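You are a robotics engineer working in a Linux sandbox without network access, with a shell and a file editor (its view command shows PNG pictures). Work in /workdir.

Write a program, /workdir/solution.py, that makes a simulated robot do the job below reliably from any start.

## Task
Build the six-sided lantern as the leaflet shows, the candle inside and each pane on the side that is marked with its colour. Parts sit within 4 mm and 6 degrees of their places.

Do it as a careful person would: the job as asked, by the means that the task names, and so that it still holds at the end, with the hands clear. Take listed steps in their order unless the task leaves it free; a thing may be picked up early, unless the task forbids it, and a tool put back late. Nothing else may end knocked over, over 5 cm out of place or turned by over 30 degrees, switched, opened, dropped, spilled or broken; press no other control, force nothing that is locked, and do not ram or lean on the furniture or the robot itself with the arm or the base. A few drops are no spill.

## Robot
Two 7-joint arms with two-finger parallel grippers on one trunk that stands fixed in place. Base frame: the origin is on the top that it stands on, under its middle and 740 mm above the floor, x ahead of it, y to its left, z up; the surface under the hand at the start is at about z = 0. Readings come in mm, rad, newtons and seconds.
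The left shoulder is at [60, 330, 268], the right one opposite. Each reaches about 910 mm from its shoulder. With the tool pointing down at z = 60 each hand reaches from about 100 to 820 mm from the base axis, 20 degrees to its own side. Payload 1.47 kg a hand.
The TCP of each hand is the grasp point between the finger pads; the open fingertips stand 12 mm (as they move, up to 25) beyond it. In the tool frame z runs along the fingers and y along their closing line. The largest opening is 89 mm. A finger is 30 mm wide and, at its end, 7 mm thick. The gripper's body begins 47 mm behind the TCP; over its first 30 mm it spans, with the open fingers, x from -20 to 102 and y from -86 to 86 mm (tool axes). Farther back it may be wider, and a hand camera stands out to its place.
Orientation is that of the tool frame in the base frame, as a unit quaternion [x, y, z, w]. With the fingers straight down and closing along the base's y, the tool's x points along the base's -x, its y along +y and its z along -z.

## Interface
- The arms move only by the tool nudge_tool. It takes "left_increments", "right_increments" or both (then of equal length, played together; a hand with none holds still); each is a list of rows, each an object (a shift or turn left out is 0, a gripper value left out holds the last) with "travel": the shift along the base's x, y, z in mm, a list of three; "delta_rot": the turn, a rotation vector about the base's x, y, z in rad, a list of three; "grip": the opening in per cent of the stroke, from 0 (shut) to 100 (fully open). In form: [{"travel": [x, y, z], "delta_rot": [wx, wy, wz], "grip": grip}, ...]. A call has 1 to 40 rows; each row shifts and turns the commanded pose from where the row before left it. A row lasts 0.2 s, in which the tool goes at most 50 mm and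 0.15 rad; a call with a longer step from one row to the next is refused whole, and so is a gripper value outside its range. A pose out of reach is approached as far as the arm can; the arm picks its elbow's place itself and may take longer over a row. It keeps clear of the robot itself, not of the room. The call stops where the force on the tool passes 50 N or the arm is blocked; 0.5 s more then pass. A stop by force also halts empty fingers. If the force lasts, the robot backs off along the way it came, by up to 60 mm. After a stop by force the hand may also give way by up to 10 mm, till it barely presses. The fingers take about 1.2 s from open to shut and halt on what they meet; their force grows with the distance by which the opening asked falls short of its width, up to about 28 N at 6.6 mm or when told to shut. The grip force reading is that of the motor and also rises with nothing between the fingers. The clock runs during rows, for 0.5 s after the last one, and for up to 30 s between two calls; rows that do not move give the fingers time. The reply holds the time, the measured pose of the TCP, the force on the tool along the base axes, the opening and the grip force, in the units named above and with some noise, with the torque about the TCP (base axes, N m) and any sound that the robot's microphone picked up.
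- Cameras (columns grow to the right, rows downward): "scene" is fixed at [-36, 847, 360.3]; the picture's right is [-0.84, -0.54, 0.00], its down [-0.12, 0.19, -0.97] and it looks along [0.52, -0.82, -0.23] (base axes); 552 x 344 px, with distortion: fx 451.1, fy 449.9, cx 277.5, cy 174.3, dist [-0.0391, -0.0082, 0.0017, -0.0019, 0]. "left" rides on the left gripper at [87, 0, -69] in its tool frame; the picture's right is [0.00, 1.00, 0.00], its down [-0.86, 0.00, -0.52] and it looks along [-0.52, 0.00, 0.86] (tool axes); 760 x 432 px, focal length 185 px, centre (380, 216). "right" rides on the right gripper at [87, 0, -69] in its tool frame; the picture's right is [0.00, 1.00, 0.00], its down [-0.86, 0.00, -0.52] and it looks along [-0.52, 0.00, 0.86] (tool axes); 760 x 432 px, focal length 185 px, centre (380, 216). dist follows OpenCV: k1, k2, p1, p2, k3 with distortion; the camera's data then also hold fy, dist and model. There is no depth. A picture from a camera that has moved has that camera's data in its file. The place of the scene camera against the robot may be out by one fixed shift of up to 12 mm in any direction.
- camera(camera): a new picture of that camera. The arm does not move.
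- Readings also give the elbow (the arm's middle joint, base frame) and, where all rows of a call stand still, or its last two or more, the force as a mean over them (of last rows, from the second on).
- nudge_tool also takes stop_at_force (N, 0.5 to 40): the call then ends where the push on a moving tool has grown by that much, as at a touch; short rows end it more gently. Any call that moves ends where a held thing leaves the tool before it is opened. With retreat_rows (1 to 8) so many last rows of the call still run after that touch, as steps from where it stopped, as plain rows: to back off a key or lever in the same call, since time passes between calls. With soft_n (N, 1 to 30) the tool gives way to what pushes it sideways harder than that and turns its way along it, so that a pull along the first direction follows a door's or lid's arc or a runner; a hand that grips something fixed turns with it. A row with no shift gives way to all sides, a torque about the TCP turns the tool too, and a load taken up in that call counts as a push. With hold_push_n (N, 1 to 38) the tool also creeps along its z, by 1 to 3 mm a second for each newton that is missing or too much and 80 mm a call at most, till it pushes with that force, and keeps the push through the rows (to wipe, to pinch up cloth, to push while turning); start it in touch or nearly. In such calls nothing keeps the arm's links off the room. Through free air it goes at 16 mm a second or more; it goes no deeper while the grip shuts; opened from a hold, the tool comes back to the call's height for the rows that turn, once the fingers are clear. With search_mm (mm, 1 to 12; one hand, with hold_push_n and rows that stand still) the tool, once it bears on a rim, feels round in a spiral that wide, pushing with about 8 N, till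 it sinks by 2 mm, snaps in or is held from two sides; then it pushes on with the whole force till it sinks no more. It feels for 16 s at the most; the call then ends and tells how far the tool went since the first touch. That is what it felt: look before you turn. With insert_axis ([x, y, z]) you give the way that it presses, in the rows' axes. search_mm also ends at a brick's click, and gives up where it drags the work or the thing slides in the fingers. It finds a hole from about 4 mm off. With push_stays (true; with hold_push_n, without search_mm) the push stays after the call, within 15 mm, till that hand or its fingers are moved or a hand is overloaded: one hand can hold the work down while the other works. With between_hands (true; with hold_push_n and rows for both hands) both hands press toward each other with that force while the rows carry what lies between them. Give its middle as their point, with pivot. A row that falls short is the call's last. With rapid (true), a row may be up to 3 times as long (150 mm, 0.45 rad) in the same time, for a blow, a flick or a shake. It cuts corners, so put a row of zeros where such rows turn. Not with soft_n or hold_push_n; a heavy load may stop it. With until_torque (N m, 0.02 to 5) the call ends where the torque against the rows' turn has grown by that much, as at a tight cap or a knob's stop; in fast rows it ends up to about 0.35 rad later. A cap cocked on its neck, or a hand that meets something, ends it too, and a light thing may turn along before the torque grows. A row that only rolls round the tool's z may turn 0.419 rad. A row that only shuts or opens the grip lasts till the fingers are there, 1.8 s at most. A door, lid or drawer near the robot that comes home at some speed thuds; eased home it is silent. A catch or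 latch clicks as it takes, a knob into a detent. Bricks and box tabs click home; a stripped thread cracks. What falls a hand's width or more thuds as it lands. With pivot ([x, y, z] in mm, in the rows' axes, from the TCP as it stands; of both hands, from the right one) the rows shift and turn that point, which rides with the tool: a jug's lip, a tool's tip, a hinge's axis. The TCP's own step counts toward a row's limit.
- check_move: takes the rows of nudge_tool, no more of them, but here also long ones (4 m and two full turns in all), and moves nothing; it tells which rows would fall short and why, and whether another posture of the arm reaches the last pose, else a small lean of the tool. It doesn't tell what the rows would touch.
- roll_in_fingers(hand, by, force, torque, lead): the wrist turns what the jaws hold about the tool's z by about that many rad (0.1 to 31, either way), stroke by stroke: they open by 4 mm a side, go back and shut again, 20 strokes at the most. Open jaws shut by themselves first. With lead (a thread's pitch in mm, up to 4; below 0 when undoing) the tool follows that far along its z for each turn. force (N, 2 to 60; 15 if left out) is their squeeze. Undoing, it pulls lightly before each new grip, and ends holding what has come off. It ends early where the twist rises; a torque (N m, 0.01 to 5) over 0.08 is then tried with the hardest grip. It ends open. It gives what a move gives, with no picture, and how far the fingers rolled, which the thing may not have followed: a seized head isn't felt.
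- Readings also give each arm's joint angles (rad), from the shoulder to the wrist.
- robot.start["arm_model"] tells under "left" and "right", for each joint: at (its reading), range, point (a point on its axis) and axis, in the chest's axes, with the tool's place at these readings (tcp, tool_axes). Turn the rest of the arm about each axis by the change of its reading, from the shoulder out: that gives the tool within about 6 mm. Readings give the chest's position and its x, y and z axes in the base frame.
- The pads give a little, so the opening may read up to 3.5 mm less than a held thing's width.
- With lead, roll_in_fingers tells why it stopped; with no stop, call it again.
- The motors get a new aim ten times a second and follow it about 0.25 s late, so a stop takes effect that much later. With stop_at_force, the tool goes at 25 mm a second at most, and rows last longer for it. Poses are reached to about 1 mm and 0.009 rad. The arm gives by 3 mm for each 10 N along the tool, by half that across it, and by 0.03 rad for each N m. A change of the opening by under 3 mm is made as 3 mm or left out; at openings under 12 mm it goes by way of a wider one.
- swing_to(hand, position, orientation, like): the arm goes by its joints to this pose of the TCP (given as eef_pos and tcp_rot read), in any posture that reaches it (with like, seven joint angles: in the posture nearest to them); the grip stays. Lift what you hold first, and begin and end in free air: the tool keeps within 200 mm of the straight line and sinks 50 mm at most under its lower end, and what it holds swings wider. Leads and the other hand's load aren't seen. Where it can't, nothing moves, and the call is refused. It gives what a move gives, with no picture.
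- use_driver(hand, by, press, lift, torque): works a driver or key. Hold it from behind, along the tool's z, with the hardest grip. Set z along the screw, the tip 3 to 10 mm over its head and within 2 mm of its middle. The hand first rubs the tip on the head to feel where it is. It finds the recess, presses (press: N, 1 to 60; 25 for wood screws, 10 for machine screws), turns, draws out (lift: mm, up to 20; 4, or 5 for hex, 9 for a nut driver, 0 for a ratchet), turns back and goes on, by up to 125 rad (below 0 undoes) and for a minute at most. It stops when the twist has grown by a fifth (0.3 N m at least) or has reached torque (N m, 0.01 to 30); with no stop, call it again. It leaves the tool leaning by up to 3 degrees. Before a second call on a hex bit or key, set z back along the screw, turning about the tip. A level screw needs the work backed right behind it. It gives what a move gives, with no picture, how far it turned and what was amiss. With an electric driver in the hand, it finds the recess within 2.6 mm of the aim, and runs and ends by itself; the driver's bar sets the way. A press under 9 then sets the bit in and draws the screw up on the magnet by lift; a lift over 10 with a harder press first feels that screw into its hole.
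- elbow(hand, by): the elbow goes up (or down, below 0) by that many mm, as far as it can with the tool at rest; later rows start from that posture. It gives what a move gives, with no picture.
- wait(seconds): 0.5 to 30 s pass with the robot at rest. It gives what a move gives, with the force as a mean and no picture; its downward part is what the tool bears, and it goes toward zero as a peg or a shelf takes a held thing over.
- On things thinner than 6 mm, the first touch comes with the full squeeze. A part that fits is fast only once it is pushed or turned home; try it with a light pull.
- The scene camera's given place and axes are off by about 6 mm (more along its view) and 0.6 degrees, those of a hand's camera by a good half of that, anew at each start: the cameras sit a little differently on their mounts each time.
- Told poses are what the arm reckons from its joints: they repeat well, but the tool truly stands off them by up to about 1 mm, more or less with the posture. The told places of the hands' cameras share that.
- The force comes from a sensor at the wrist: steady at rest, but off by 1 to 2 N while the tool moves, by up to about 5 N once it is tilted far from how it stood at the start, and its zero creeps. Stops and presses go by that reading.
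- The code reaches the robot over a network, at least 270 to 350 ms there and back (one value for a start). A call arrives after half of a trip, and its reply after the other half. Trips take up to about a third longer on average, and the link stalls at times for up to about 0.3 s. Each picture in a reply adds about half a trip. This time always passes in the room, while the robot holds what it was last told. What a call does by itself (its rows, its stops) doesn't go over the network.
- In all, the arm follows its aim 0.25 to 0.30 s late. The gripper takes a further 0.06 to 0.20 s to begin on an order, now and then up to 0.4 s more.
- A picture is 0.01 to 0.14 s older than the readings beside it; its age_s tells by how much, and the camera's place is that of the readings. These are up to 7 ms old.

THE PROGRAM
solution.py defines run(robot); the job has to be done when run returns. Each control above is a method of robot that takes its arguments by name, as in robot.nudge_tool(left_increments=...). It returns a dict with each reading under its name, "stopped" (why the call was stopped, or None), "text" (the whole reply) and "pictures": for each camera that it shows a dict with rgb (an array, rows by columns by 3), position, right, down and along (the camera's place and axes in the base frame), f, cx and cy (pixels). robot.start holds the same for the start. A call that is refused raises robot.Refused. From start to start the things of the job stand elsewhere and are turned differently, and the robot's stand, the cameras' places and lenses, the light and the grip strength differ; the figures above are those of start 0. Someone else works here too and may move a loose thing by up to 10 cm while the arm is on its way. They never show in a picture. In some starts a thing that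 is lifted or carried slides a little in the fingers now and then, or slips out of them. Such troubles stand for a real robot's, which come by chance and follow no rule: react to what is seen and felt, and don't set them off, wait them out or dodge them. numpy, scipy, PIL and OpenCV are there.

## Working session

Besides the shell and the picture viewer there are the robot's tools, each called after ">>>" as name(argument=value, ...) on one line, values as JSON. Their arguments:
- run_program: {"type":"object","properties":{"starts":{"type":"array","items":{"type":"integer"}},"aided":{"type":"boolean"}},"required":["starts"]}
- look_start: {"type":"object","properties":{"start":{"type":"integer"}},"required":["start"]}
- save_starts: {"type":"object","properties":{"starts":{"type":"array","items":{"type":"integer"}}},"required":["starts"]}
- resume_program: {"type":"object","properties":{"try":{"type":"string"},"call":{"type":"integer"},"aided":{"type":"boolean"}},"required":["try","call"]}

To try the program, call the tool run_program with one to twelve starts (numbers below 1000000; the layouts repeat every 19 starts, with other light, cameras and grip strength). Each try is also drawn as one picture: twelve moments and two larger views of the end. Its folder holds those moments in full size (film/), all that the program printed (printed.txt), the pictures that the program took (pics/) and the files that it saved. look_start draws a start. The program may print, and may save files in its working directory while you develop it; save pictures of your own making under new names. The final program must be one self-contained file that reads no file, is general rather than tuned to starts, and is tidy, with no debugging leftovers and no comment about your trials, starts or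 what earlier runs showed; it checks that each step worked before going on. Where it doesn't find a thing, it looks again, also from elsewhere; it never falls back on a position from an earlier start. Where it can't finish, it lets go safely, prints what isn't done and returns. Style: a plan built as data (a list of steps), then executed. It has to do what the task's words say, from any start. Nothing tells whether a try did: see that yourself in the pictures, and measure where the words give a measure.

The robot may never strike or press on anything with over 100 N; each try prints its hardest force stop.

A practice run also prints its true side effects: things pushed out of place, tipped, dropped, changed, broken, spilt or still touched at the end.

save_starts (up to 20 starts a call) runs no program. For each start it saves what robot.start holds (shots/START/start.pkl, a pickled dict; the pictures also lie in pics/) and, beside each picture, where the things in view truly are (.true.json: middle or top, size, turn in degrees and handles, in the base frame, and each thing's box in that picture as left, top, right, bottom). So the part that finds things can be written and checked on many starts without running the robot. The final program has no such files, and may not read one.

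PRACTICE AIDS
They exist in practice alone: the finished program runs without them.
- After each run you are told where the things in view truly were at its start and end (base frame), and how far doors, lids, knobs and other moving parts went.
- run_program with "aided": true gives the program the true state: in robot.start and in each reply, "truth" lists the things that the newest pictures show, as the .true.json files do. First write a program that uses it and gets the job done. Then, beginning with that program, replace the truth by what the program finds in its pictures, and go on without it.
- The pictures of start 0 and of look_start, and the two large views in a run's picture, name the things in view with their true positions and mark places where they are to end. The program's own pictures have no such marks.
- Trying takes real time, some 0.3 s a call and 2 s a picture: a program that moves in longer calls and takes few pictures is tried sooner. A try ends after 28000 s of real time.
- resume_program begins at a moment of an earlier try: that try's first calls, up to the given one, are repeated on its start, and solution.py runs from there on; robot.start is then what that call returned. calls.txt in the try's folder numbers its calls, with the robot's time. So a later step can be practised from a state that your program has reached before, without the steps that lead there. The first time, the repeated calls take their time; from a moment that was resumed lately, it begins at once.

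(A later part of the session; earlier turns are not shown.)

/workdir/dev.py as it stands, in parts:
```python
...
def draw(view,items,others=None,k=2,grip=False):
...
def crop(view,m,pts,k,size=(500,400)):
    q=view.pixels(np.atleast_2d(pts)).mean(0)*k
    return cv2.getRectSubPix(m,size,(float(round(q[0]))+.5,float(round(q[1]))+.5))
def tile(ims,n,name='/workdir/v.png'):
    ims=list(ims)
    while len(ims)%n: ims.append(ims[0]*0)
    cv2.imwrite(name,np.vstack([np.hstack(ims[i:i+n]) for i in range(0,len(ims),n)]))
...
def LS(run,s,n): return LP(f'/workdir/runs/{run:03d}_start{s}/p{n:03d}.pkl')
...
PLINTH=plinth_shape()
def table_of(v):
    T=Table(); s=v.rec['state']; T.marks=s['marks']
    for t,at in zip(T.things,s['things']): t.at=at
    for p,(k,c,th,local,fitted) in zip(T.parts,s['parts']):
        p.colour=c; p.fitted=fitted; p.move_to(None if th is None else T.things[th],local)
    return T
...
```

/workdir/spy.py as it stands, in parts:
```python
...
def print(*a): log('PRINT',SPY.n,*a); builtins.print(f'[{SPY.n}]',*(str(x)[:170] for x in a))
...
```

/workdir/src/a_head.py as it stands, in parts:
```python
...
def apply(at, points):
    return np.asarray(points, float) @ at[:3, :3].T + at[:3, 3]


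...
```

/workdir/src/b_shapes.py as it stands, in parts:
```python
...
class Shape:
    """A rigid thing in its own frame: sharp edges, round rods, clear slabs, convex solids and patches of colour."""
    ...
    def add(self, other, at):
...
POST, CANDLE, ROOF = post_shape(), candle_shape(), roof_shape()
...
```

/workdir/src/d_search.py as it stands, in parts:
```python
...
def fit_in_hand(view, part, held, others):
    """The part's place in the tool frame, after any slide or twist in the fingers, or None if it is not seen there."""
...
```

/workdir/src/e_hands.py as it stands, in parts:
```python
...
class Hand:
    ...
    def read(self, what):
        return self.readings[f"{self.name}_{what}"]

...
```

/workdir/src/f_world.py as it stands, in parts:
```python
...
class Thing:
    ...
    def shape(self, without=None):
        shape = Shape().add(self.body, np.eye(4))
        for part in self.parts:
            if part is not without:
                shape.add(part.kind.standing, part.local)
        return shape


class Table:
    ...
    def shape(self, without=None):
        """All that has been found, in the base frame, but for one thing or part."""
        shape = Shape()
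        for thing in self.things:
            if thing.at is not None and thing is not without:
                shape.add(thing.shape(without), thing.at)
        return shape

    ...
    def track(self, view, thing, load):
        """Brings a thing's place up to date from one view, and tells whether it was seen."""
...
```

>>> run_program(starts=[21,22,23,24,25,26,27,28,29,30,31,32], aided=true)

```text
start 21: the program ran to its end; ended at 1000 s after 474 calls; force stops 0; side effects: none; picture: runs/022_start21/film.png
truly, at the start (base frame, mm): lantern plinth middle [276.0, 156.0, 11.0], turned 23.0 degrees; lantern post middle [235.0, 421.0, 70.0], turned -90.0 degrees; lantern post middle [235.0, 366.0, 70.0], turned -90.0 degrees; lantern post middle [234.0, 311.0, 70.0], turned -90.0 degrees; lantern post middle [295.0, 421.0, 70.0], turned -90.0 degrees; lantern post middle [295.0, 366.0, 70.0], turned -90.0 degrees; lantern post middle [294.0, 311.0, 70.0], turned -90.0 degrees; orange pane middle [238.0, -1.0, 62.0], turned -100.0 degrees; green pane middle [293.0, -10.0, 62.0], turned -100.0 degrees; blue pane middle [224.0, -84.0, 62.0], turned -100.0 degrees; orange pane middle [333.0, -102.0, 62.0], turned -100.0 degrees; green pane middle [343.0, -19.0, 62.0], turned -100.0 degrees; blue pane middle [279.0, -93.0, 62.0], turned -100.0 degrees; flameless votive middle [419.0, 41.0, 34.0], turned 80.0 degrees; lantern roof middle [476.0, 462.0, 51.0], turned 178.0 degrees; leaflet middle [629.0, 100.0, 133.0], turned -90.0 degrees
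truly, at the end (base frame, mm): lantern plinth middle [276.0, 156.0, 11.0], turned 23.0 degrees; lantern post middle [229.0, 192.0, 70.0], turned 142.0 degrees; lantern post middle [268.0, 97.0, 70.0], turned -98.0 degrees; lantern post middle [221.0, 133.0, 70.0], turned -157.0 degrees; lantern post middle [331.0, 179.0, 70.0], turned 23.0 degrees; lantern post middle [324.0, 119.0, 70.0], turned -37.0 degrees; green pane middle [296.0, 108.0, 76.0], turned 23.0 degrees; blue pane middle [328.0, 150.0, 76.0], turned -98.0 degrees; orange pane middle [245.0, 115.0, 76.0], turned -38.0 degrees; blue pane middle [225.0, 163.0, 76.0], turned -97.0 degrees; lantern roof middle [277.0, 155.0, 173.0], turned 143.0 degrees; post holder middle [265.0, 366.0, 11.0], turned -90.0 degrees; leaflet middle [629.0, 100.0, 133.0], turned -90.0 degrees; pane holder middle [284.0, -51.0, 12.0], turned -100.0 degrees
[14] LOST plinth 0.30 432 calibrate<survey
[474] The lantern is built.
time 999.5 cpu 41

start 22: the program ran to its end; ended at 525 s after 251 calls; force stops 0; side effects: none; picture: runs/022_start22/film.png
truly, at the start (base frame, mm): lantern plinth middle [429.0, -2.0, 11.0], turned 180.0 degrees; lantern post middle [156.0, 172.0, 70.0], turned -62.0 degrees; lantern post middle [182.0, 123.0, 70.0], turned -62.0 degrees; lantern post middle [207.0, 74.0, 70.0], turned -62.0 degrees; lantern post middle [209.0, 200.0, 70.0], turned -62.0 degrees; lantern post middle [235.0, 151.0, 70.0], turned -62.0 degrees; lantern post middle [260.0, 102.0, 70.0], turned -62.0 degrees; orange pane middle [359.0, -189.0, 62.0], turned -123.0 degrees; green pane middle [406.0, -219.0, 62.0], turned -123.0 degrees; blue pane middle [314.0, -260.0, 62.0],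 turned -123.0 degrees; orange pane middle [406.0, -319.0, 62.0], turned -123.0 degrees; green pane middle [449.0, -247.0, 62.0], turned -123.0 degrees; blue pane middle [360.0, -290.0, 62.0], turned -123.0 degrees; flameless votive middle [260.0, -4.0, 34.0], turned -114.0 degrees; lantern roof middle [457.0, 353.0, 51.0], turned -152.0 degrees; leaflet middle [658.0, -32.0, 133.0], turned -91.0 degrees
truly, at the end (base frame, mm): lantern plinth middle [429.0, -2.0, 11.0], turned 180.0 degrees; lantern post middle [399.0, -54.0, 70.0], turned -120.0 degrees; lantern post middle [459.0, -54.0, 70.0], turned -60.0 degrees; lantern post middle [460.0, 50.0, 70.0], turned 60.0 degrees; lantern post middle [369.0, -2.0, 70.0], turned 179.0 degrees; lantern post middle [400.0, 50.0, 70.0], turned 120.0 degrees; lantern post middle [381.0, 96.0, 9.0], turned 81.0 degrees; orange pane middle [359.0, -189.0, 62.0], turned -123.0 degrees; green pane middle [406.0, -219.0, 62.0], turned -123.0 degrees; blue pane middle [314.0, -260.0, 62.0], turned -123.0 degrees; orange pane middle [406.0, -319.0, 62.0], turned -123.0 degrees; green pane middle [449.0, -247.0, 62.0], turned -123.0 degrees; blue pane middle [360.0, -290.0, 62.0], turned -123.0 degrees; flameless votive middle [430.0, -2.0, 42.0], turned -114.0 degrees; lantern roof middle [457.0, 353.0, 51.0], turned -152.0 degrees; pane holder middle [381.0, -253.0, 12.0], turned -123.0 degrees
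[221] post: the left arm cannot get there with this grip
[223] RECOVERED plinth []
[244] post: the left arm did not get there (out of reach)
[245] Stopped: the left arm did not get there (out of reach).
[247] SOUND ['heard: thud']
[251] Not done: post, post, blue pane, green pane, orange pane, blue pane, green pane, orange pane, roof.
time 524.7 cpu 41

start 23: the program ran to its end; ended at 969 s after 461 calls; force stops 0; side effects: none; picture: runs/022_start23/film.png
truly, at the start (base frame, mm): lantern plinth middle [349.0, 17.0, 11.0], turned 174.0 degrees; lantern post middle [285.0, 320.0, 70.0], turned -90.0 degrees; lantern post middle [285.0, 265.0, 70.0], turned -90.0 degrees; lantern post middle [285.0, 210.0, 70.0], turned -90.0 degrees; lantern post middle [345.0, 320.0, 70.0], turned -90.0 degrees; lantern post middle [345.0, 265.0, 70.0], turned -90.0 degrees; lantern post middle [345.0, 210.0, 70.0], turned -90.0 degrees; orange pane middle [221.0, -142.0, 62.0], turned -101.0 degrees; green pane middle [275.0, -153.0, 62.0], turned -101.0 degrees; blue pane middle [205.0, -224.0, 62.0], turned -101.0 degrees; orange pane middle [313.0, -246.0, 62.0], turned -101.0 degrees; green pane middle [326.0, -163.0, 62.0], turned -101.0 degrees; blue pane middle [259.0, -235.0, 62.0], turned -101.0 degrees; flameless votive middle [202.0, 139.0, 34.0], turned -78.0 degrees; lantern roof middle [450.0, 224.0, 51.0], turned -92.0 degrees; pane holder middle [265.0, -194.0, 12.0], turned -101.0 degrees
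truly, at the end (base frame, mm): lantern plinth middle [349.0, 17.0, 11.0], turned 174.0 degrees; lantern post middle [314.0, -31.0, 70.0], turned -126.0 degrees; lantern post middle [289.0, 23.0, 70.0], turned 174.0 degrees; lantern post middle [374.0, -38.0, 70.0], turned -66.0 degrees; lantern post middle [409.0, 11.0, 70.0], turned -6.0 degrees; orange pane middle [302.0, -4.0, 76.0], turned -65.0 degrees; green pane middle [344.0, -34.0, 76.0], turned 174.0 degrees; blue pane middle [392.0, -13.0, 76.0], turned -127.0 degrees; lantern roof middle [350.0, 16.0, 173.0], turned -126.0 degrees; post holder middle [315.0, 265.0, 11.0], turned -90.0 degrees; pane holder middle [265.0, -194.0, 12.0], turned -101.0 degrees; leaflet middle [662.0, -6.0, 133.0], turned -91.0 degrees
[461] The lantern is built.
time 969.2 cpu 40

start 24: the program ran to its end; ended at 976 s after 461 calls; force stops 0; side effects: none; picture: runs/022_start24/film.png
truly, at the start (base frame, mm): lantern plinth middle [319.0, 146.0, 11.0], turned 169.0 degrees; lantern post middle [209.0, 437.0, 70.0], turned -73.0 degrees; lantern post middle [225.0, 385.0, 70.0], turned -73.0 degrees; lantern post middle [241.0, 332.0, 70.0], turned -73.0 degrees; lantern post middle [266.0, 455.0, 70.0], turned -73.0 degrees; lantern post middle [283.0, 402.0, 70.0], turned -73.0 degrees; lantern post middle [299.0, 350.0, 70.0], turned -73.0 degrees; orange pane middle [353.0, -1.0, 62.0], turned -109.0 degrees; green pane middle [404.0, -19.0, 62.0], turned -109.0 degrees; blue pane middle [325.0, -80.0, 62.0], turned -109.0 degrees; orange pane middle [429.0, -117.0, 62.0], turned -109.0 degrees; green pane middle [453.0, -36.0, 62.0], turned -109.0 degrees; blue pane middle [377.0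, -98.0, 62.0], turned -109.0 degrees; flameless votive middle [139.0, 134.0, 34.0], turned -145.0 degrees; lantern roof middle [451.0, 418.0, 51.0], turned 23.0 degrees; pane holder middle [389.0, -58.0, 12.0], turned -109.0 degrees
truly, at the end (base frame, mm): lantern plinth middle [320.0, 146.0, 11.0], turned 169.0 degrees; lantern post middle [339.0, 89.0, 70.0], turned -71.0 degrees; lantern post middle [280.0, 101.0, 70.0], turned -131.0 degrees; lantern post middle [260.0, 158.0, 70.0], turned 169.0 degrees; lantern post middle [359.0, 191.0, 70.0], turned 49.0 degrees; lantern post middle [300.0, 203.0, 70.0], turned 109.0 degrees; lantern post middle [378.0, 135.0, 70.0], turned -12.0 degrees; green pane middle [330.0, 197.0, 76.0], turned -11.0 degrees; blue pane middle [281.0, 181.0, 76.0], turned -131.0 degrees; green pane middle [309.0, 95.0, 76.0], turned 169.0 degrees; blue pane middle [358.0, 112.0, 76.0], turned -131.0 degrees; lantern roof middle [320.0, 146.0, 173.0], turned -11.0 degrees; post holder middle [254.0, 393.0, 11.0], turned -73.0 degrees; leaflet middle [609.0, 45.0, 133.0], turned -93.0 degrees; pane holder middle [389.0, -58.0, 12.0], turned -109.0 degrees
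[299] NOT SITTING pane
[461] The lantern is built.
time 975.9 cpu 40

start 25: the program ran to its end; ended at 1143 s after 534 calls; force stops 0; side effects: none; picture: runs/022_start25/film.png
truly, at the start (base frame, mm): lantern plinth middle [409.0, -72.0, 11.0], turned 174.0 degrees; lantern post middle [284.0, 264.0, 70.0], turned -82.0 degrees; lantern post middle [293.0, 210.0, 70.0], turned -82.0 degrees; lantern post middle [301.0, 155.0, 70.0], turned -82.0 degrees; lantern post middle [344.0, 273.0, 70.0], turned -82.0 degrees; lantern post middle [352.0, 219.0, 70.0], turned -82.0 degrees; lantern post middle [360.0, 164.0, 70.0], turned -82.0 degrees; orange pane middle [265.0, -212.0, 62.0], turned -113.0 degrees; green pane middle [316.0, -233.0, 62.0], turned -113.0 degrees; blue pane middle [232.0, -289.0, 62.0], turned -113.0 degrees; orange pane middle [333.0, -332.0, 62.0], turned -113.0 degrees; green pane middle [363.0, -254.0, 62.0], turned -113.0 degrees; blue pane middle [283.0, -311.0, 62.0], turned -113.0 degrees; flameless votive middle [118.0, 237.0, 34.0], turned 164.0 degrees; lantern roof middle [567.0, 306.0, 51.0], turned -74.0 degrees; post holder middle [322.0, 214.0, 11.0], turned -82.0 degrees
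truly, at the end (base frame, mm): lantern plinth middle [409.0, -71.0, 11.0], turned 174.0 degrees; lantern post middle [373.0, -120.0, 70.0], turned -126.0 degrees; lantern post middle [349.0, -65.0, 70.0], turned 174.0 degrees; lantern post middle [469.0, -78.0, 70.0], turned -6.0 degrees; lantern post middle [384.0, -17.0, 70.0], turned 114.0 degrees; lantern post middle [456.0, 27.0, 9.0], turned 101.0 degrees; lantern post middle [433.0, -127.0, 70.0], turned -66.0 degrees; orange pane middle [361.0, -92.0, 76.0], turned -66.0 degrees; green pane middle [403.0, -124.0, 76.0], turned 174.0 degrees; blue pane middle [451.0, -102.0, 76.0], turned -127.0 degrees; blue pane middle [366.0, -41.0, 76.0], turned -126.0 degrees; lantern roof middle [408.0, -72.0, 173.0], turned -125.0 degrees; post holder middle [322.0, 214.0, 11.0], turned -82.0 degrees; pane holder middle [297.0, -271.0, 12.0], turned -113.0 degrees; leaflet middle [645.0, -83.0, 133.0], turned -81.0 degrees
[26] LOST plinth 0.60 432 calibrate<survey
[154] stopped follow<glide<rise<take stopped in row 5 (left hand): the held thing left the tool; the comman [300.0, 155.2, 202.9]
[154] post: the left arm did not get there (stopped in row 5 (left hand): the held thing left the tool; the commanded pose is now the measured one)
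[162] RECOVERED post holder []
[193] NOT SITTING post
[195] NOT SITTING post
[197] NOT SITTING post
[197] post: it does not sit in its place
[199] RECOVERED plinth [('lantern post', [456.0, 27.0, 9.0], 101.0, 90)]
[534] The lantern is built.
time 1142.4 cpu 43

start 26: the program did not end by itself; ended at 98 s after 47 calls; force stops 0; side effects: hex candle is still touched; picture: runs/022_start26/film.png
truly, at the start (base frame, mm): lantern plinth middle [416.0, -73.0, 11.0], turned 37.0 degrees; lantern post middle [302.0, 247.0, 70.0], turned -107.0 degrees; lantern post middle [286.0, 195.0, 70.0], turned -107.0 degrees; lantern post middle [270.0, 142.0, 70.0], turned -107.0 degrees; lantern post middle [360.0, 230.0, 70.0], turned -107.0 degrees; lantern post middle [343.0, 177.0, 70.0], turned -107.0 degrees; lantern post middle [327.0, 124.0, 70.0], turned -107.0 degrees; orange pane middle [321.0, -291.0, 62.0], turned -62.0 degrees; green pane middle [370.0, -265.0, 62.0], turned -62.0 degrees; blue pane middle [361.0, -365.0, 62.0], turned -62.0 degrees; orange pane middle [458.0, -312.0, 62.0], turned -62.0 degrees; green pane middle [415.0, -240.0, 62.0], turned -62.0 degrees; blue pane middle [410.0, -338.0, 62.0], turned -62.0 degrees; flameless votive middle [249.0, 34.0, 34.0], turned 75.0 degrees; lantern roof middle [508.0, 258.0, 51.0], turned 140.0 degrees; post holder middle [315.0, 186.0, 11.0], turned -107.0 degrees
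truly, at the end (base frame, mm): lantern plinth middle [416.0, -73.0, 11.0], turned 37.0 degrees; lantern post middle [302.0, 247.0, 70.0], turned -107.0 degrees; lantern post middle [286.0, 195.0, 70.0], turned -107.0 degrees; lantern post middle [270.0, 142.0, 70.0], turned -107.0 degrees; lantern post middle [360.0, 230.0, 70.0], turned -107.0 degrees; lantern post middle [343.0, 177.0, 70.0], turned -107.0 degrees; lantern post middle [327.0, 124.0, 70.0], turned -107.0 degrees; orange pane middle [321.0, -291.0, 62.0], turned -62.0 degrees; green pane middle [370.0, -265.0, 62.0], turned -62.0 degrees; blue pane middle [361.0, -365.0, 62.0], turned -62.0 degrees; orange pane middle [458.0, -312.0, 62.0], turned -62.0 degrees; green pane middle [415.0, -240.0, 62.0], turned -62.0 degrees; blue pane middle [410.0, -338.0, 62.0], turned -62.0 degrees; flameless votive middle [417.0, -73.0, 65.0], turned 67.0 degrees; lantern roof middle [508.0, 258.0, 51.0], turned 140.0 degrees; leaflet middle [653.0, -119.0, 133.0], turned -90.0 degrees
[13] LOST plinth 0.40 432 calibrate<survey
[15] LOST plinth 0.44 432 calibrate<survey
[17] LOST plinth 0.38 432 calibrate<survey
[27] LOST plinth 0.53 432 calibrate<survey

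start 27: the program ran to its end; ended at 85 s after 38 calls; force stops 0; side effects: none; picture: runs/022_start27/film.png
truly, at the start (base frame, mm): lantern plinth middle [350.0, 128.0, 11.0], turned 157.0 degrees; lantern post middle [218.0, 467.0, 70.0], turned -105.0 degrees; lantern post middle [204.0, 414.0, 70.0], turned -105.0 degrees; lantern post middle [190.0, 361.0, 70.0], turned -105.0 degrees; lantern post middle [276.0, 452.0, 70.0], turned -105.0 degrees; lantern post middle [262.0, 399.0, 70.0], turned -105.0 degrees; lantern post middle [248.0, 345.0, 70.0], turned -105.0 degrees; orange pane middle [255.0, -46.0, 62.0], turned -92.0 degrees; green pane middle [310.0, -48.0, 62.0], turned -92.0 degrees; blue pane middle [252.0, -130.0, 62.0], turned -92.0 degrees; orange pane middle [362.0, -134.0, 62.0], turned -92.0 degrees; green pane middle [361.0, -49.0, 62.0], turned -92.0 degrees; blue pane middle [307.0, -132.0, 62.0], turned -92.0 degrees; flameless votive middle [178.0, 163.0, 34.0], turned -93.0 degrees; lantern roof middle [428.0, 441.0, 51.0], turned -54.0 degrees; leaflet middle [579.0, 100.0, 133.0], turned -90.0 degrees
truly, at the end (base frame, mm): lantern plinth middle [350.0, 128.0, 11.0], turned 157.0 degrees; lantern post middle [218.0, 467.0, 70.0], turned -105.0 degrees; lantern post middle [204.0, 414.0, 70.0], turned -105.0 degrees; lantern post middle [190.0, 361.0, 70.0], turned -105.0 degrees; lantern post middle [276.0, 452.0, 70.0], turned -105.0 degrees; lantern post middle [262.0, 399.0, 70.0], turned -105.0 degrees; lantern post middle [248.0, 345.0, 70.0], turned -105.0 degrees; orange pane middle [255.0, -46.0, 62.0], turned -92.0 degrees; green pane middle [310.0, -48.0, 62.0], turned -92.0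 degrees; blue pane middle [252.0, -130.0, 62.0], turned -92.0 degrees; orange pane middle [362.0, -134.0, 62.0], turned -92.0 degrees; green pane middle [361.0, -49.0, 62.0], turned -92.0 degrees; blue pane middle [307.0, -132.0, 62.0], turned -92.0 degrees; flameless votive middle [178.0, 163.0, 34.0], turned -93.0 degrees; lantern roof middle [428.0, 441.0, 51.0], turned -54.0 degrees; leaflet middle [579.0, 100.0, 133.0], turned -90.0 degrees
[12] LOST plinth 0.51 432 calibrate<survey
[14] LOST plinth 0.53 432 calibrate<survey
[16] LOST plinth 0.36 432 calibrate<survey
[21] LOST plinth 0.49 432 calibrate<survey
[23] LOST plinth 0.49 432 calibrate<survey
[25] LOST plinth 0.35 432 calibrate<survey
[30] LOST plinth 0.50 432 calibrate<survey
[32] LOST plinth 0.52 432 calibrate<survey
[34] LOST plinth 0.36 432 calibrate<survey
[34] Stopped: the right camera gives no clear view of the plinth.
[38] stopped follow<travel<stand_clear stopped in row 15 (right hand): the arm was blocked (forearm on someth [454.1, -211.1, 329.4]
[38] LEANT follow<travel<stand_clear
[38] the right arm did not get there (stopped in row 15 (right hand): the arm was blocked (forearm on something outside); the commanded pose is now the measured one)
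[38] Not done: candle, post, post, post, post, post, post, blue pane, green pane, orange pane, blue pane, green pane, orange pane, roof.
time 85.2 cpu 30

start 28: the program ran to its end; ended at 969 s after 467 calls; force stops 0; side effects: none; picture: runs/022_start28/film.png
truly, at the start (base frame, mm): lantern plinth middle [408.0, 75.0, 11.0], turned -164.0 degrees; lantern post middle [197.0, 290.0, 70.0], turned -88.0 degrees; lantern post middle [199.0, 235.0, 70.0], turned -88.0 degrees; lantern post middle [201.0, 180.0, 70.0], turned -88.0 degrees; lantern post middle [257.0, 292.0, 70.0], turned -88.0 degrees; lantern post middle [259.0, 237.0, 70.0], turned -88.0 degrees; lantern post middle [261.0, 183.0, 70.0], turned -88.0 degrees; orange pane middle [312.0, -177.0, 62.0], turned -78.0 degrees; green pane middle [366.0, -165.0, 62.0], turned -78.0 degrees; blue pane middle [330.0, -259.0, 62.0], turned -78.0 degrees; orange pane middle [438.0, -236.0, 62.0], turned -78.0 degrees; green pane middle [416.0, -154.0, 62.0], turned -78.0 degrees; blue pane middle [384.0, -247.0, 62.0], turned -78.0 degrees; flameless votive middle [307.0, -58.0, 34.0], turned 55.0 degrees; lantern roof middle [457.0, 312.0, 51.0], turned -81.0 degrees; pane holder middle [373.0, -207.0, 12.0], turned -78.0 degrees
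truly, at the end (base frame, mm): lantern plinth middle [408.0, 75.0, 11.0], turned -164.0 degrees; lantern post middle [393.0, 17.0, 70.0], turned -105.0 degrees; lantern post middle [350.0, 59.0, 70.0], turned -164.0 degrees; lantern post middle [465.0, 92.0, 70.0], turned 17.0 degrees; lantern post middle [366.0, 204.0, 9.0], turned 29.0 degrees; lantern post middle [422.0, 133.0, 70.0], turned 76.0 degrees; lantern post middle [451.0, 34.0, 70.0], turned -44.0 degrees; orange pane middle [372.0, 38.0, 76.0], turned -44.0 degrees; green pane middle [314.0, -114.0, 26.0], turned 131.0 degrees; blue pane middle [458.0, 62.0, 76.0], turned -104.0 degrees; orange pane middle [438.0, -236.0, 62.0], turned -78.0 degrees; green pane middle [422.0, 25.0, 76.0], turned -165.0 degrees; blue pane middle [357.0, 88.0, 76.0], turned -104.0 degrees; flameless votive middle [408.0, 76.0, 42.0], turned 70.0 degrees; lantern roof middle [457.0, 312.0, 51.0], turned -81.0 degrees; pane holder middle [373.0, -207.0, 12.0], turned -78.0 degrees
[79] JAM post 9.4
[89] JAM post 10.8
[170] JAM post 21.0
[187] NOT SITTING post
[189] NOT SITTING post
[191] NOT SITTING post
[191] post: it does not sit in its place
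[193] RECOVERED plinth [('lantern post', [366.0, 204.0, 9.0], 29.0, 90)]
[361] stopped follow<travel<offer<put stopped in row 13 (right hand): the held thing left the tool; the comm [420.3, 7.2, 279.6]
[361] SOUND ['heard: thud']
[361] green pane: the right arm did not get there (stopped in row 13 (right hand): the held thing left the tool; the commanded pose is now the measured one)
[368] RECOVERED None [('lantern post', [366.0, 204.0, 9.0], 29.0, 90), ('green pane', [314.0, -114.0, 26.0], 131.0, 90)]
[463] Stopped: it cannot be found.
[467] Not done: green pane, orange pane, roof.
time 969.1 cpu 42

start 29: the program ran to its end; ended at 994 s after 471 calls; force stops 0; side effects: none; picture: runs/022_start29/film.png
truly, at the start (base frame, mm): lantern plinth middle [368.0, 31.0, 11.0], turned -42.0 degrees; lantern post middle [194.0, 331.0, 70.0], turned -104.0 degrees; lantern post middle [180.0, 277.0, 70.0], turned -104.0 degrees; lantern post middle [167.0, 224.0, 70.0], turned -104.0 degrees; lantern post middle [252.0, 316.0, 70.0], turned -104.0 degrees; lantern post middle [238.0, 263.0, 70.0], turned -104.0 degrees; lantern post middle [225.0, 209.0, 70.0], turned -104.0 degrees; orange pane middle [242.0, -158.0, 62.0], turned -84.0 degrees; green pane middle [297.0, -153.0, 62.0], turned -84.0 degrees; blue pane middle [250.0, -242.0, 62.0], turned -84.0 degrees; orange pane middle [360.0, -231.0, 62.0], turned -84.0 degrees; green pane middle [348.0, -148.0, 62.0], turned -84.0 degrees; blue pane middle [305.0, -236.0, 62.0], turned -84.0 degrees; flameless votive middle [214.0, -41.0, 34.0], turned 155.0 degrees; lantern roof middle [415.0, 375.0, 51.0], turned -116.0 degrees; pane holder middle [299.0, -195.0, 12.0], turned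 -84.0 degrees
truly, at the end (base frame, mm): lantern plinth middle [368.0, 31.0, 11.0], turned -42.0 degrees; lantern post middle [323.0, 72.0, 70.0], turned 138.0 degrees; lantern post middle [311.0, 13.0, 70.0], turned -162.0 degrees; lantern post middle [355.0, -28.0, 70.0], turned -102.0 degrees; lantern post middle [413.0, -9.0, 70.0], turned -43.0 degrees; lantern post middle [380.0, 90.0, 70.0], turned 78.0 degrees; lantern post middle [425.0, 50.0, 70.0], turned 18.0 degrees; orange pane middle [419.0, 21.0, 76.0], turned -102.0 degrees; blue pane middle [352.0, 81.0, 76.0], turned -162.0 degrees; orange pane middle [317.0, 43.0, 76.0], turned -102.0 degrees; green pane middle [332.0, -7.0, 76.0], turned -42.0 degrees; blue pane middle [384.0, -18.0, 76.0], turned -162.0 degrees; lantern roof middle [368.0, 30.0, 173.0], turned -162.0 degrees; leaflet middle [625.0, -124.0, 133.0], turned -90.0 degrees; pane holder middle [299.0, -195.0, 12.0], turned -84.0 degrees; post holder middle [209.0, 270.0, 11.0], turned -104.0 degrees
[23] LOST plinth 0.58 432 calibrate<survey
[27] LOST plinth 0.49 432 calibrate<survey
[81] JAM post 11.6
[471] The lantern is built.
time 993.4 cpu 41

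start 30: the program ran to its end; ended at 979 s after 467 calls; force stops 0; side effects: none; picture: runs/022_start30/film.png
truly, at the start (base frame, mm): lantern plinth middle [206.0, -37.0, 11.0], turned 73.0 degrees; lantern post middle [289.0, 243.0, 70.0], turned -82.0 degrees; lantern post middle [297.0, 188.0, 70.0], turned -82.0 degrees; lantern post middle [305.0, 134.0, 70.0], turned -82.0 degrees; lantern post middle [348.0, 252.0, 70.0], turned -82.0 degrees; lantern post middle [356.0, 197.0, 70.0], turned -82.0 degrees; lantern post middle [364.0, 143.0, 70.0], turned -82.0 degrees; orange pane middle [269.0, -251.0, 62.0], turned -76.0 degrees; green pane middle [323.0, -238.0, 62.0], turned -76.0 degrees; blue pane middle [290.0, -332.0, 62.0], turned -76.0 degrees; orange pane middle [397.0, -305.0, 62.0], turned -76.0 degrees; green pane middle [373.0, -225.0, 62.0], turned -76.0 degrees; blue pane middle [343.0, -319.0, 62.0], turned -76.0 degrees; flameless votive middle [405.0, 43.0, 34.0], turned -82.0 degrees; lantern roof middle [535.0, 220.0, 51.0], turned 3.0 degrees; leaflet middle [580.0, -199.0, 133.0], turned -95.0 degrees
truly, at the end (base frame, mm): lantern plinth middle [206.0, -37.0, 11.0], turned 73.0 degrees; lantern post middle [188.0, -94.0, 70.0], turned -108.0 degrees; lantern post middle [247.0, -81.0, 70.0], turned -47.0 degrees; lantern post middle [165.0, 7.0, 70.0], turned 133.0 degrees; lantern post middle [223.0, 21.0, 70.0], turned 73.0 degrees; lantern post middle [265.0, -23.0, 70.0], turned 13.0 degrees; orange pane middle [217.0, -87.0, 76.0], turned -167.0 degrees; green pane middle [256.0, -52.0, 76.0], turned -107.0 degrees; blue pane middle [244.0, -1.0, 76.0], turned 133.0 degrees; orange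 pane middle [194.0, 15.0, 76.0], turned 13.0 degrees; green pane middle [156.0, -21.0, 76.0], turned -107.0 degrees; lantern roof middle [207.0, -37.0, 173.0], turned -47.0 degrees; leaflet middle [580.0, -199.0, 133.0], turned -95.0 degrees; pane holder middle [331.0, -279.0, 12.0], turned -76.0 degrees; post holder middle [326.0, 193.0, 11.0], turned -82.0 degrees
[15] LOST plinth 0.56 432 calibrate<survey
[467] The lantern is built.
time 978.8 cpu 44

start 31: the program ran to its end; ended at 963 s after 466 calls; force stops 0; side effects: none; picture: runs/022_start31/film.png
truly, at the start (base frame, mm): lantern plinth middle [347.0, 21.0, 11.0], turned -101.0 degrees; lantern post middle [222.0, 305.0, 70.0], turned -73.0 degrees; lantern post middle [239.0, 252.0, 70.0], turned -73.0 degrees; lantern post middle [255.0, 199.0, 70.0], turned -73.0 degrees; lantern post middle [280.0, 322.0, 70.0], turned -73.0 degrees; lantern post middle [296.0, 270.0, 70.0], turned -73.0 degrees; lantern post middle [312.0, 217.0, 70.0], turned -73.0 degrees; orange pane middle [264.0, -172.0, 62.0], turned -81.0 degrees; green pane middle [319.0, -163.0, 62.0], turned -81.0 degrees; blue pane middle [278.0, -255.0, 62.0], turned -81.0 degrees; orange pane middle [387.0, -237.0, 62.0], turned -81.0 degrees; green pane middle [369.0, -155.0, 62.0], turned -81.0 degrees; blue pane middle [332.0, -246.0, 62.0], turned -81.0 degrees; flameless votive middle [200.0, 47.0, 34.0], turned -19.0 degrees; lantern roof middle [593.0, 288.0, 51.0], turned -41.0 degrees; leaflet middle [579.0, -77.0, 133.0], turned -99.0 degrees
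truly, at the end (base frame, mm): lantern plinth middle [347.0, 21.0, 11.0], turned -101.0 degrees; lantern post middle [290.0, 1.0, 70.0], turned -161.0 degrees; lantern post middle [336.0, -38.0, 70.0], turned -100.0 degrees; lantern post middle [358.0, 80.0, 70.0], turned 80.0 degrees; lantern post middle [301.0, 60.0, 70.0], turned 139.0 degrees; lantern post middle [392.0, -18.0, 70.0], turned -41.0 degrees; lantern post middle [403.0, 41.0, 70.0], turned 20.0 degrees; orange pane middle [364.0, -27.0, 76.0], turned -160.0 degrees; green pane middle [398.0, 11.0, 76.0], turned -101.0 degrees; blue pane middle [380.0, 61.0, 76.0], turned -40.0 degrees; orange pane middle [330.0, 70.0, 76.0], turned -161.0 degrees; green pane middle [296.0, 31.0, 76.0], turned -101.0 degrees; blue pane middle [313.0, -18.0, 76.0], turned -40.0 degrees; lantern roof middle [347.0, 20.0, 173.0], turned -101.0 degrees; pane holder middle [323.0, -205.0, 12.0], turned -81.0 degrees; post holder middle [267.0, 261.0, 11.0], turned -73.0 degrees
[466] The lantern is built.
time 962.5 cpu 40

start 32: the program ran to its end; ended at 992 s after 472 calls; force stops 0; side effects: none; picture: runs/022_start32/film.png
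truly, at the start (base frame, mm): lantern plinth middle [367.0, 56.0, 11.0], turned 112.0 degrees; lantern post middle [108.0, 210.0, 70.0], turned -77.0 degrees; lantern post middle [121.0, 157.0, 70.0], turned -77.0 degrees; lantern post middle [133.0, 103.0, 70.0], turned -77.0 degrees; lantern post middle [166.0, 224.0, 70.0], turned -77.0 degrees; lantern post middle [179.0, 171.0, 70.0], turned -77.0 degrees; lantern post middle [192.0, 117.0, 70.0], turned -77.0 degrees; orange pane middle [317.0, -120.0, 62.0], turned -100.0 degrees; green pane middle [371.0, -130.0, 62.0], turned -100.0 degrees; blue pane middle [302.0, -203.0, 62.0], turned -100.0 degrees; orange pane middle [410.0, -223.0, 62.0], turned -100.0 degrees; green pane middle [422.0, -139.0, 62.0], turned -100.0 degrees; blue pane middle [356.0, -213.0, 62.0], turned -100.0 degrees; flameless votive middle [215.0, -73.0, 34.0], turned 22.0 degrees; lantern roof middle [448.0, 380.0, 51.0], turned -110.0 degrees; pane holder middle [362.0, -171.0, 12.0], turned -100.0 degrees
truly, at the end (base frame, mm): lantern plinth middle [367.0, 56.0, 11.0], turned 112.0 degrees; lantern post middle [389.0, 0.0, 70.0], turned -68.0 degrees; lantern post middle [307.0, 65.0, 70.0], turned 172.0 degrees; lantern post middle [426.0, 48.0, 70.0], turned -8.0 degrees; lantern post middle [330.0, 10.0, 70.0], turned -129.0 degrees; lantern post middle [345.0, 112.0, 70.0], turned 111.0 degrees; orange pane middle [408.0, 24.0, 76.0], turned -128.0 degrees; green pane middle [319.0, 38.0, 76.0], turned -68.0 degrees; blue pane middle [359.0, 5.0, 76.0], turned 171.0 degrees; lantern roof middle [367.0, 55.0, 173.0], turned 172.0 degrees; pane holder middle [361.0, -171.0, 12.0], turned -101.0 degrees; leaflet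 middle [589.0, -16.0, 133.0], turned -87.0 degrees; post holder middle [150.0, 164.0, 11.0], turned -77.0 degrees
[181] stopped follow<glide<rise<take stopped in row 6 (left hand): the held thing left the tool; the comman [132.8, 102.0, 209.7]
[181] post: the left arm did not get there (stopped in row 6 (left hand): the held thing left the tool; the commanded pose is now the measured one)
[189] RECOVERED post holder []
[470] The lantern is built.
time 992.0 cpu 41
```

```bash
cd /workdir; cat runs/022_start26/printed.txt | tail -5; tail -22 runs/022_start26/log.txt | cut -c1-150; tail -3 runs/022_start26/calls.txt; head -30 runs/022_start27/log.txt | cut -c1-150; grep -h calib runs/022*/log.txt | grep -v PRINT
```

```text
[13] LOST plinth 0.40 432 calibrate<survey
[15] LOST plinth 0.44 432 calibrate<survey
[17] LOST plinth 0.38 432 calibrate<survey
[27] LOST plinth 0.53 432 calibrate<survey
PRINT 13 LOST plinth 0.40 432 calibrate<survey
[13 23s] search plinth {'near': True} None None
PRINT 15 LOST plinth 0.44 432 calibrate<survey
[15 28s] search plinth {'near': True} None None
PRINT 17 LOST plinth 0.38 432 calibrate<survey
[17 33s] search plinth {'near': True} None None
[17 33s] calib right [ 1.9   1.95 -8.61 -0.27  0.   -0.07] s0.91
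[21 43s]   track plinth 413.9 -73.9 0.0 y37.0 l0.0 s0.91 n432
[23 45s]   track plinth 414.4 -74.7 0.0 y36.9 l0.0 s0.63 n432
[25 50s]   track plinth 418.0 -72.4 0.0 y37.0 l0.0 s0.67 n432
PRINT 27 LOST plinth 0.53 432 calibrate<survey
[27 54s] search plinth {'near': True} None None
[27 54s] calib left [ 3.29  3.22 -3.87  0.04 -0.25 -0.31] s0.91
[27 54s] search roof {} 507.5 260.0 0.0 y20.0 l0.0 0.99
[27 54s] search post holder {} 314.4 188.1 0.0 y72.9 l0.0 0.91
[27 54s] search pane holder {} 388.1 -302.7 0.0 y118.5 l0.0 0.91
[27 54s] search candle {} 247.8 36.8 0.0 y0.0 l0.0 0.63
[30 66s] CANDLE left turn 135 lean 0 r 348 wrist 12 -4
[32 68s]   track candle 248.9 35.9 0.0 y0.0 l0.0 s0.88 n77
[34 71s]   track candle 248.6 35.3 0.0 y0.0 l0.0 s0.80 n76
[43 90s]   in hand [-0.  -0.4  1.7 -0.  -0.1  0. ] s0.79
[43 90s]   track plinth 415.7 -71.4 0.0 y37.3 l0.0 s0.94 n432
45 95.1 s nudge_tool
46 97.5 s nudge_tool
47 97.9 s camera
[8 15s] search plinth {'together': 1} 350.7 127.6 0.0 y36.2 l0.0 0.94
[10 20s]   track plinth 341.8 130.5 0.0 y36.8 l0.0 s0.83 n432
PRINT 12 LOST plinth 0.51 432 calibrate<survey
[12 23s] search plinth {'near': True} None None
PRINT 14 LOST plinth 0.53 432 calibrate<survey
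[14 28s] search plinth {'near': True} None None
PRINT 16 LOST plinth 0.36 432 calibrate<survey
[16 32s] search plinth {'near': True} None None
[19 40s]   track plinth 342.1 130.4 0.0 y36.8 l0.0 s0.84 n432
PRINT 21 LOST plinth 0.49 432 calibrate<survey
[21 43s] search plinth {'near': True} None None
PRINT 23 LOST plinth 0.49 432 calibrate<survey
[23 48s] search plinth {'near': True} None None
PRINT 25 LOST plinth 0.35 432 calibrate<survey
[25 52s] search plinth {'near': True} None None
[28 60s]   track plinth 342.2 130.3 0.0 y36.9 l0.0 s0.82 n432
PRINT 30 LOST plinth 0.50 432 calibrate<survey
[30 62s] search plinth {'near': True} None None
PRINT 32 LOST plinth 0.52 432 calibrate<survey
[32 67s] search plinth {'near': True} None None
PRINT 34 LOST plinth 0.36 432 calibrate<survey
[34 72s] search plinth {'near': True} None None
PRINT 34 Stopped: the right camera gives no clear view of the plinth.
PRINT 38 stopped follow<travel<stand_clear stopped in row 15 (right hand): the arm was blocked (forearm on someth [454.1, -211.1, 329.4]
PRINT 38 LEANT follow<travel<stand_clear
PRINT 38 the right arm did not get there (stopped in row 15 (right hand): the arm was blocked (forearm on something outside); the commanded pose is no
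PRINT 38 Not done: candle, post, post, post, post, post, post, blue pane, green pane, orange pane, blue pane, green pane, orange pane, roof.
[16 31s] calib right [-6.22  1.98 -3.02  0.28 -0.1  -0.05] s0.86
[26 52s] calib left [ 0.81  2.8   4.55  0.26  0.05 -0.03] s0.91
[17 32s] calib right [-1.16 -1.7  -4.16  0.   -0.29 -0.49] s0.92
[27 53s] calib left [-1.7   2.42 -1.    0.23  0.04  0.18] s0.93
[16 32s] calib right [ 2.58  3.3  -0.62  0.03 -0.04 -0.03] s0.95
[26 53s] calib left [ 1.16 -2.58 -2.12 -0.04  0.39 -0.47] s0.94
[16 32s] calib right [-0.54 -3.81 -3.06  0.08  0.1  -0.01] s0.93
[26 52s] calib left [-1.65 -1.7   0.89 -0.14 -0.17  0.05] s0.92
[16 33s] calib right [-0.88  3.32  4.14 -0.06  0.35 -0.08] s0.91
[26 55s] calib left [ 0.49  5.12 -2.43 -0.04 -0.08 -0.19] s0.96
[17 33s] calib right [ 1.9   1.95 -8.61 -0.27  0.   -0.07] s0.91
[27 54s] calib left [ 3.29  3.22 -3.87  0.04 -0.25 -0.31] s0.91
[16 32s] calib right [ 0.23  1.19 -4.2   0.31  0.05  0.02] s0.93
[26 53s] calib left [ 2.55 -1.17 -0.62 -0.09 -0.11 -0.15] s0.91
[17 33s] calib right [-1.32  2.46  3.74 -0.01 -0.15 -0.22] s0.86
[27 54s] calib left [-5.72  3.14 -4.93  0.23 -0.08  0.01] s0.96
[17 34s] calib right [ 0.33 -1.64 -5.95 -0.32  0.07  0.  ] s0.92
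[27 54s] calib left [-0.55  1.27  3.54 -0.09 -0.18 -0.3 ] s0.88
[17 33s] calib right [ 3.54 -2.33  0.32 -0.08  0.11 -0.03] s0.84
[27 53s] calib left [-0.08 -0.76 -5.57 -0.01  0.09  0.12] s0.92
[16 30s] calib right [ 1.41 -2.07 -5.93 -0.   -0.    0.03] s0.93
[26 51s] calib left [ 5.56  1.47 -0.39  0.44 -0.24  0.16] s0.95
```

```bash
cd /workdir; cat > t15.py <<'E'
exec(open('dev.py').read())
ims=[]
for s,n in ((27,10),(27,12),(27,14),(27,16),(26,13),(26,15)):
    v=LS(22,s,n); T=table_of(v)
    t=[t for t in v.rec['truth'] if t['name']=='lantern plinth'][0]
    m=draw(v,[(PLINTH,T.plinth.at)],k=3)
    ims.append(crop(v,m,apply(T.plinth.at,[0,0,22]),3,(600,500)))
tile(ims,3)
E
python3 t15.py
```

```text
(no output)
```

View /workdir/v.png

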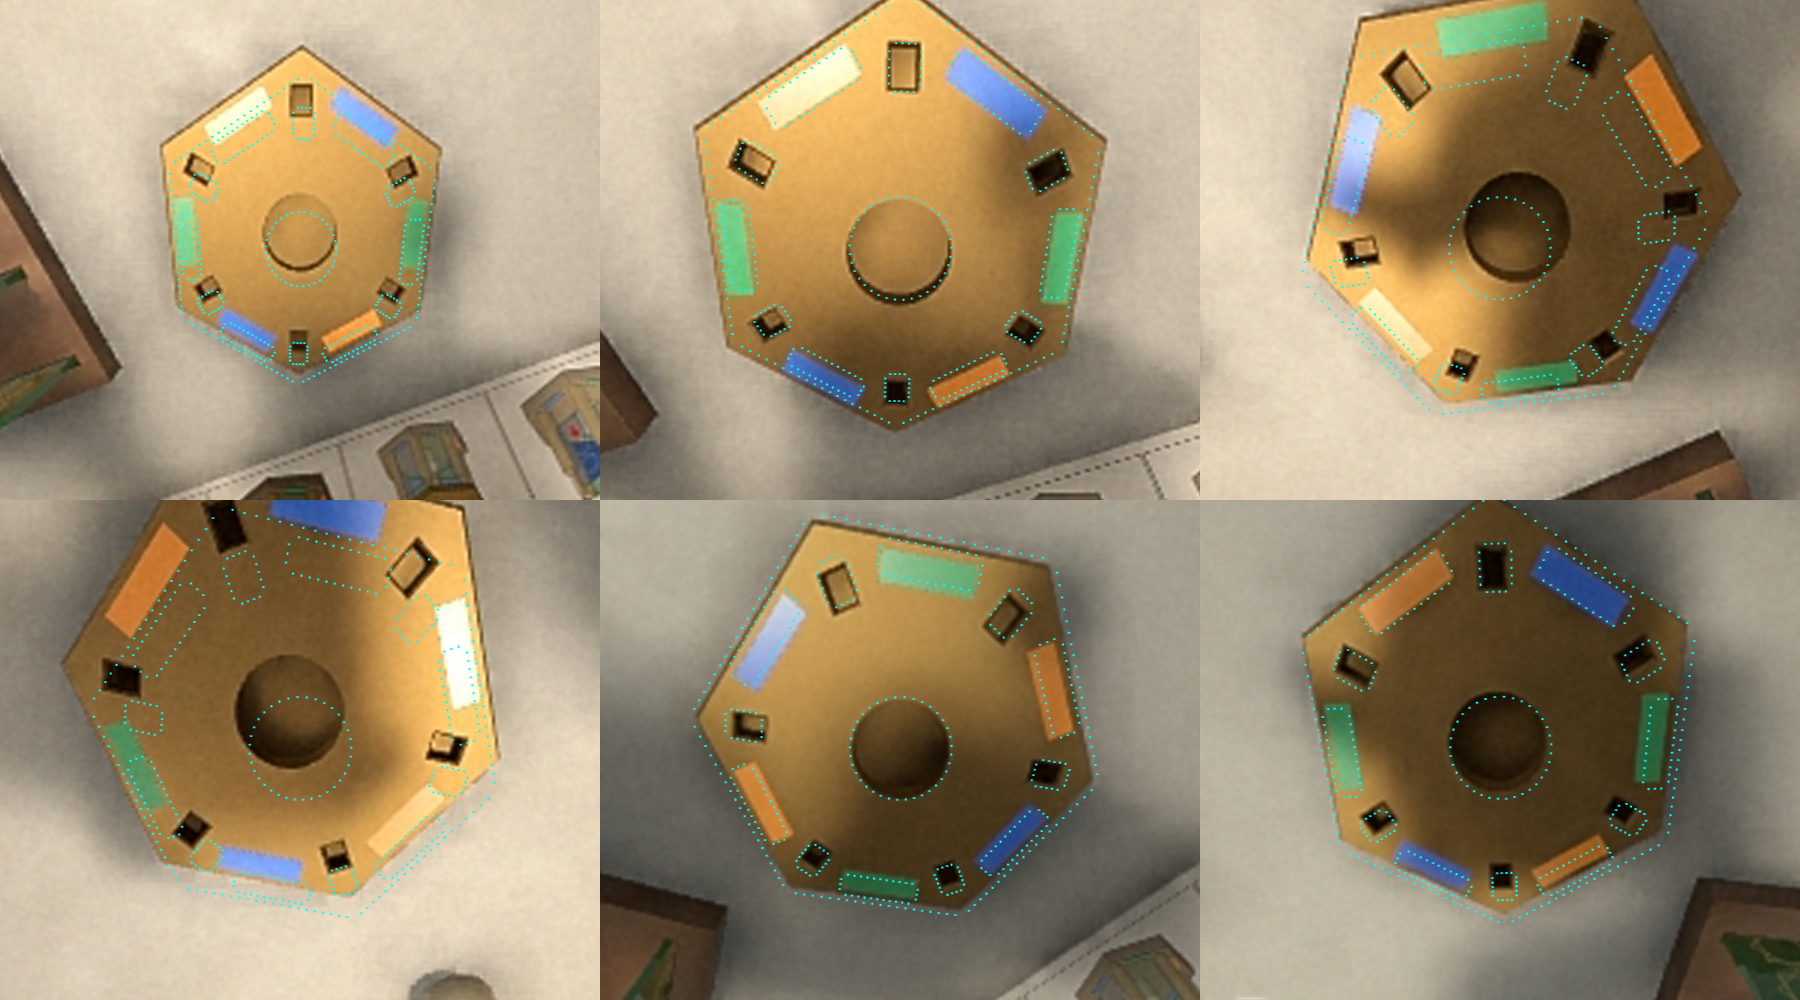

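```bash
cd /workdir; ls runs/022_start26/ | tail -12; ls -la runs/022_start26/p04*; cat > t15.py <<'E'
exec(open('dev.py').read())
import time,resource
v=LS(22,26,43); T=table_of(v); s=v.rec['state']; part=T.parts[s['part']]
t=time.time(); h=fit_in_hand(v,part,s['as_taken'],T.shape()); print(h,time.time()-t,resource.getrusage(0).ru_maxrss)
v=LS(22,26,47); T=table_of(v); s=v.rec['state']; part=T.parts[s['part']]
t=time.time(); h=fit_in_hand(v,part,s['as_taken'],T.shape()); print(h,time.time()-t,resource.getrusage(0).ru_maxrss)
print(T.track(v,T.plinth,Shape().add(CANDLE,h)),time.time()-t)
E
timeout 100 python3 t15.py; free -m; df -h /workdir | tail -1
```

```text
p017.pkl
p021.pkl
p023.pkl
p025.pkl
p027.pkl
p032.pkl
p034.pkl
p043.pkl
p047.pkl
pics
printed.txt
solution.py
-rw-r--r-- 1 agent agent 992227 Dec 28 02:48 runs/022_start26/p043.pkl
-rw-r--r-- 1 agent agent 992283 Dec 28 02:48 runs/022_start26/p047.pkl
[[ 0.71 -0.71 -0.    0.11]
 [-0.71 -0.71  0.    0.27]
 [-0.    0.   -1.   40.03]
 [ 0.    0.    0.    1.  ]] 0.03855562210083008 91276
[[ 0.71 -0.71  0.    0.22]
 [-0.71 -0.71  0.    0.22]
 [-0.   -0.   -1.   40.2 ]
 [ 0.    0.    0.    1.  ]] 0.03192734718322754 95828
True 0.06815624237060547
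               total        used        free      shared  buff/cache   available
Mem:            3984         423        3264          13         526        3561
Swap:              0           0           0
/dev/vda        252G  5.7G   76G   7% /
```

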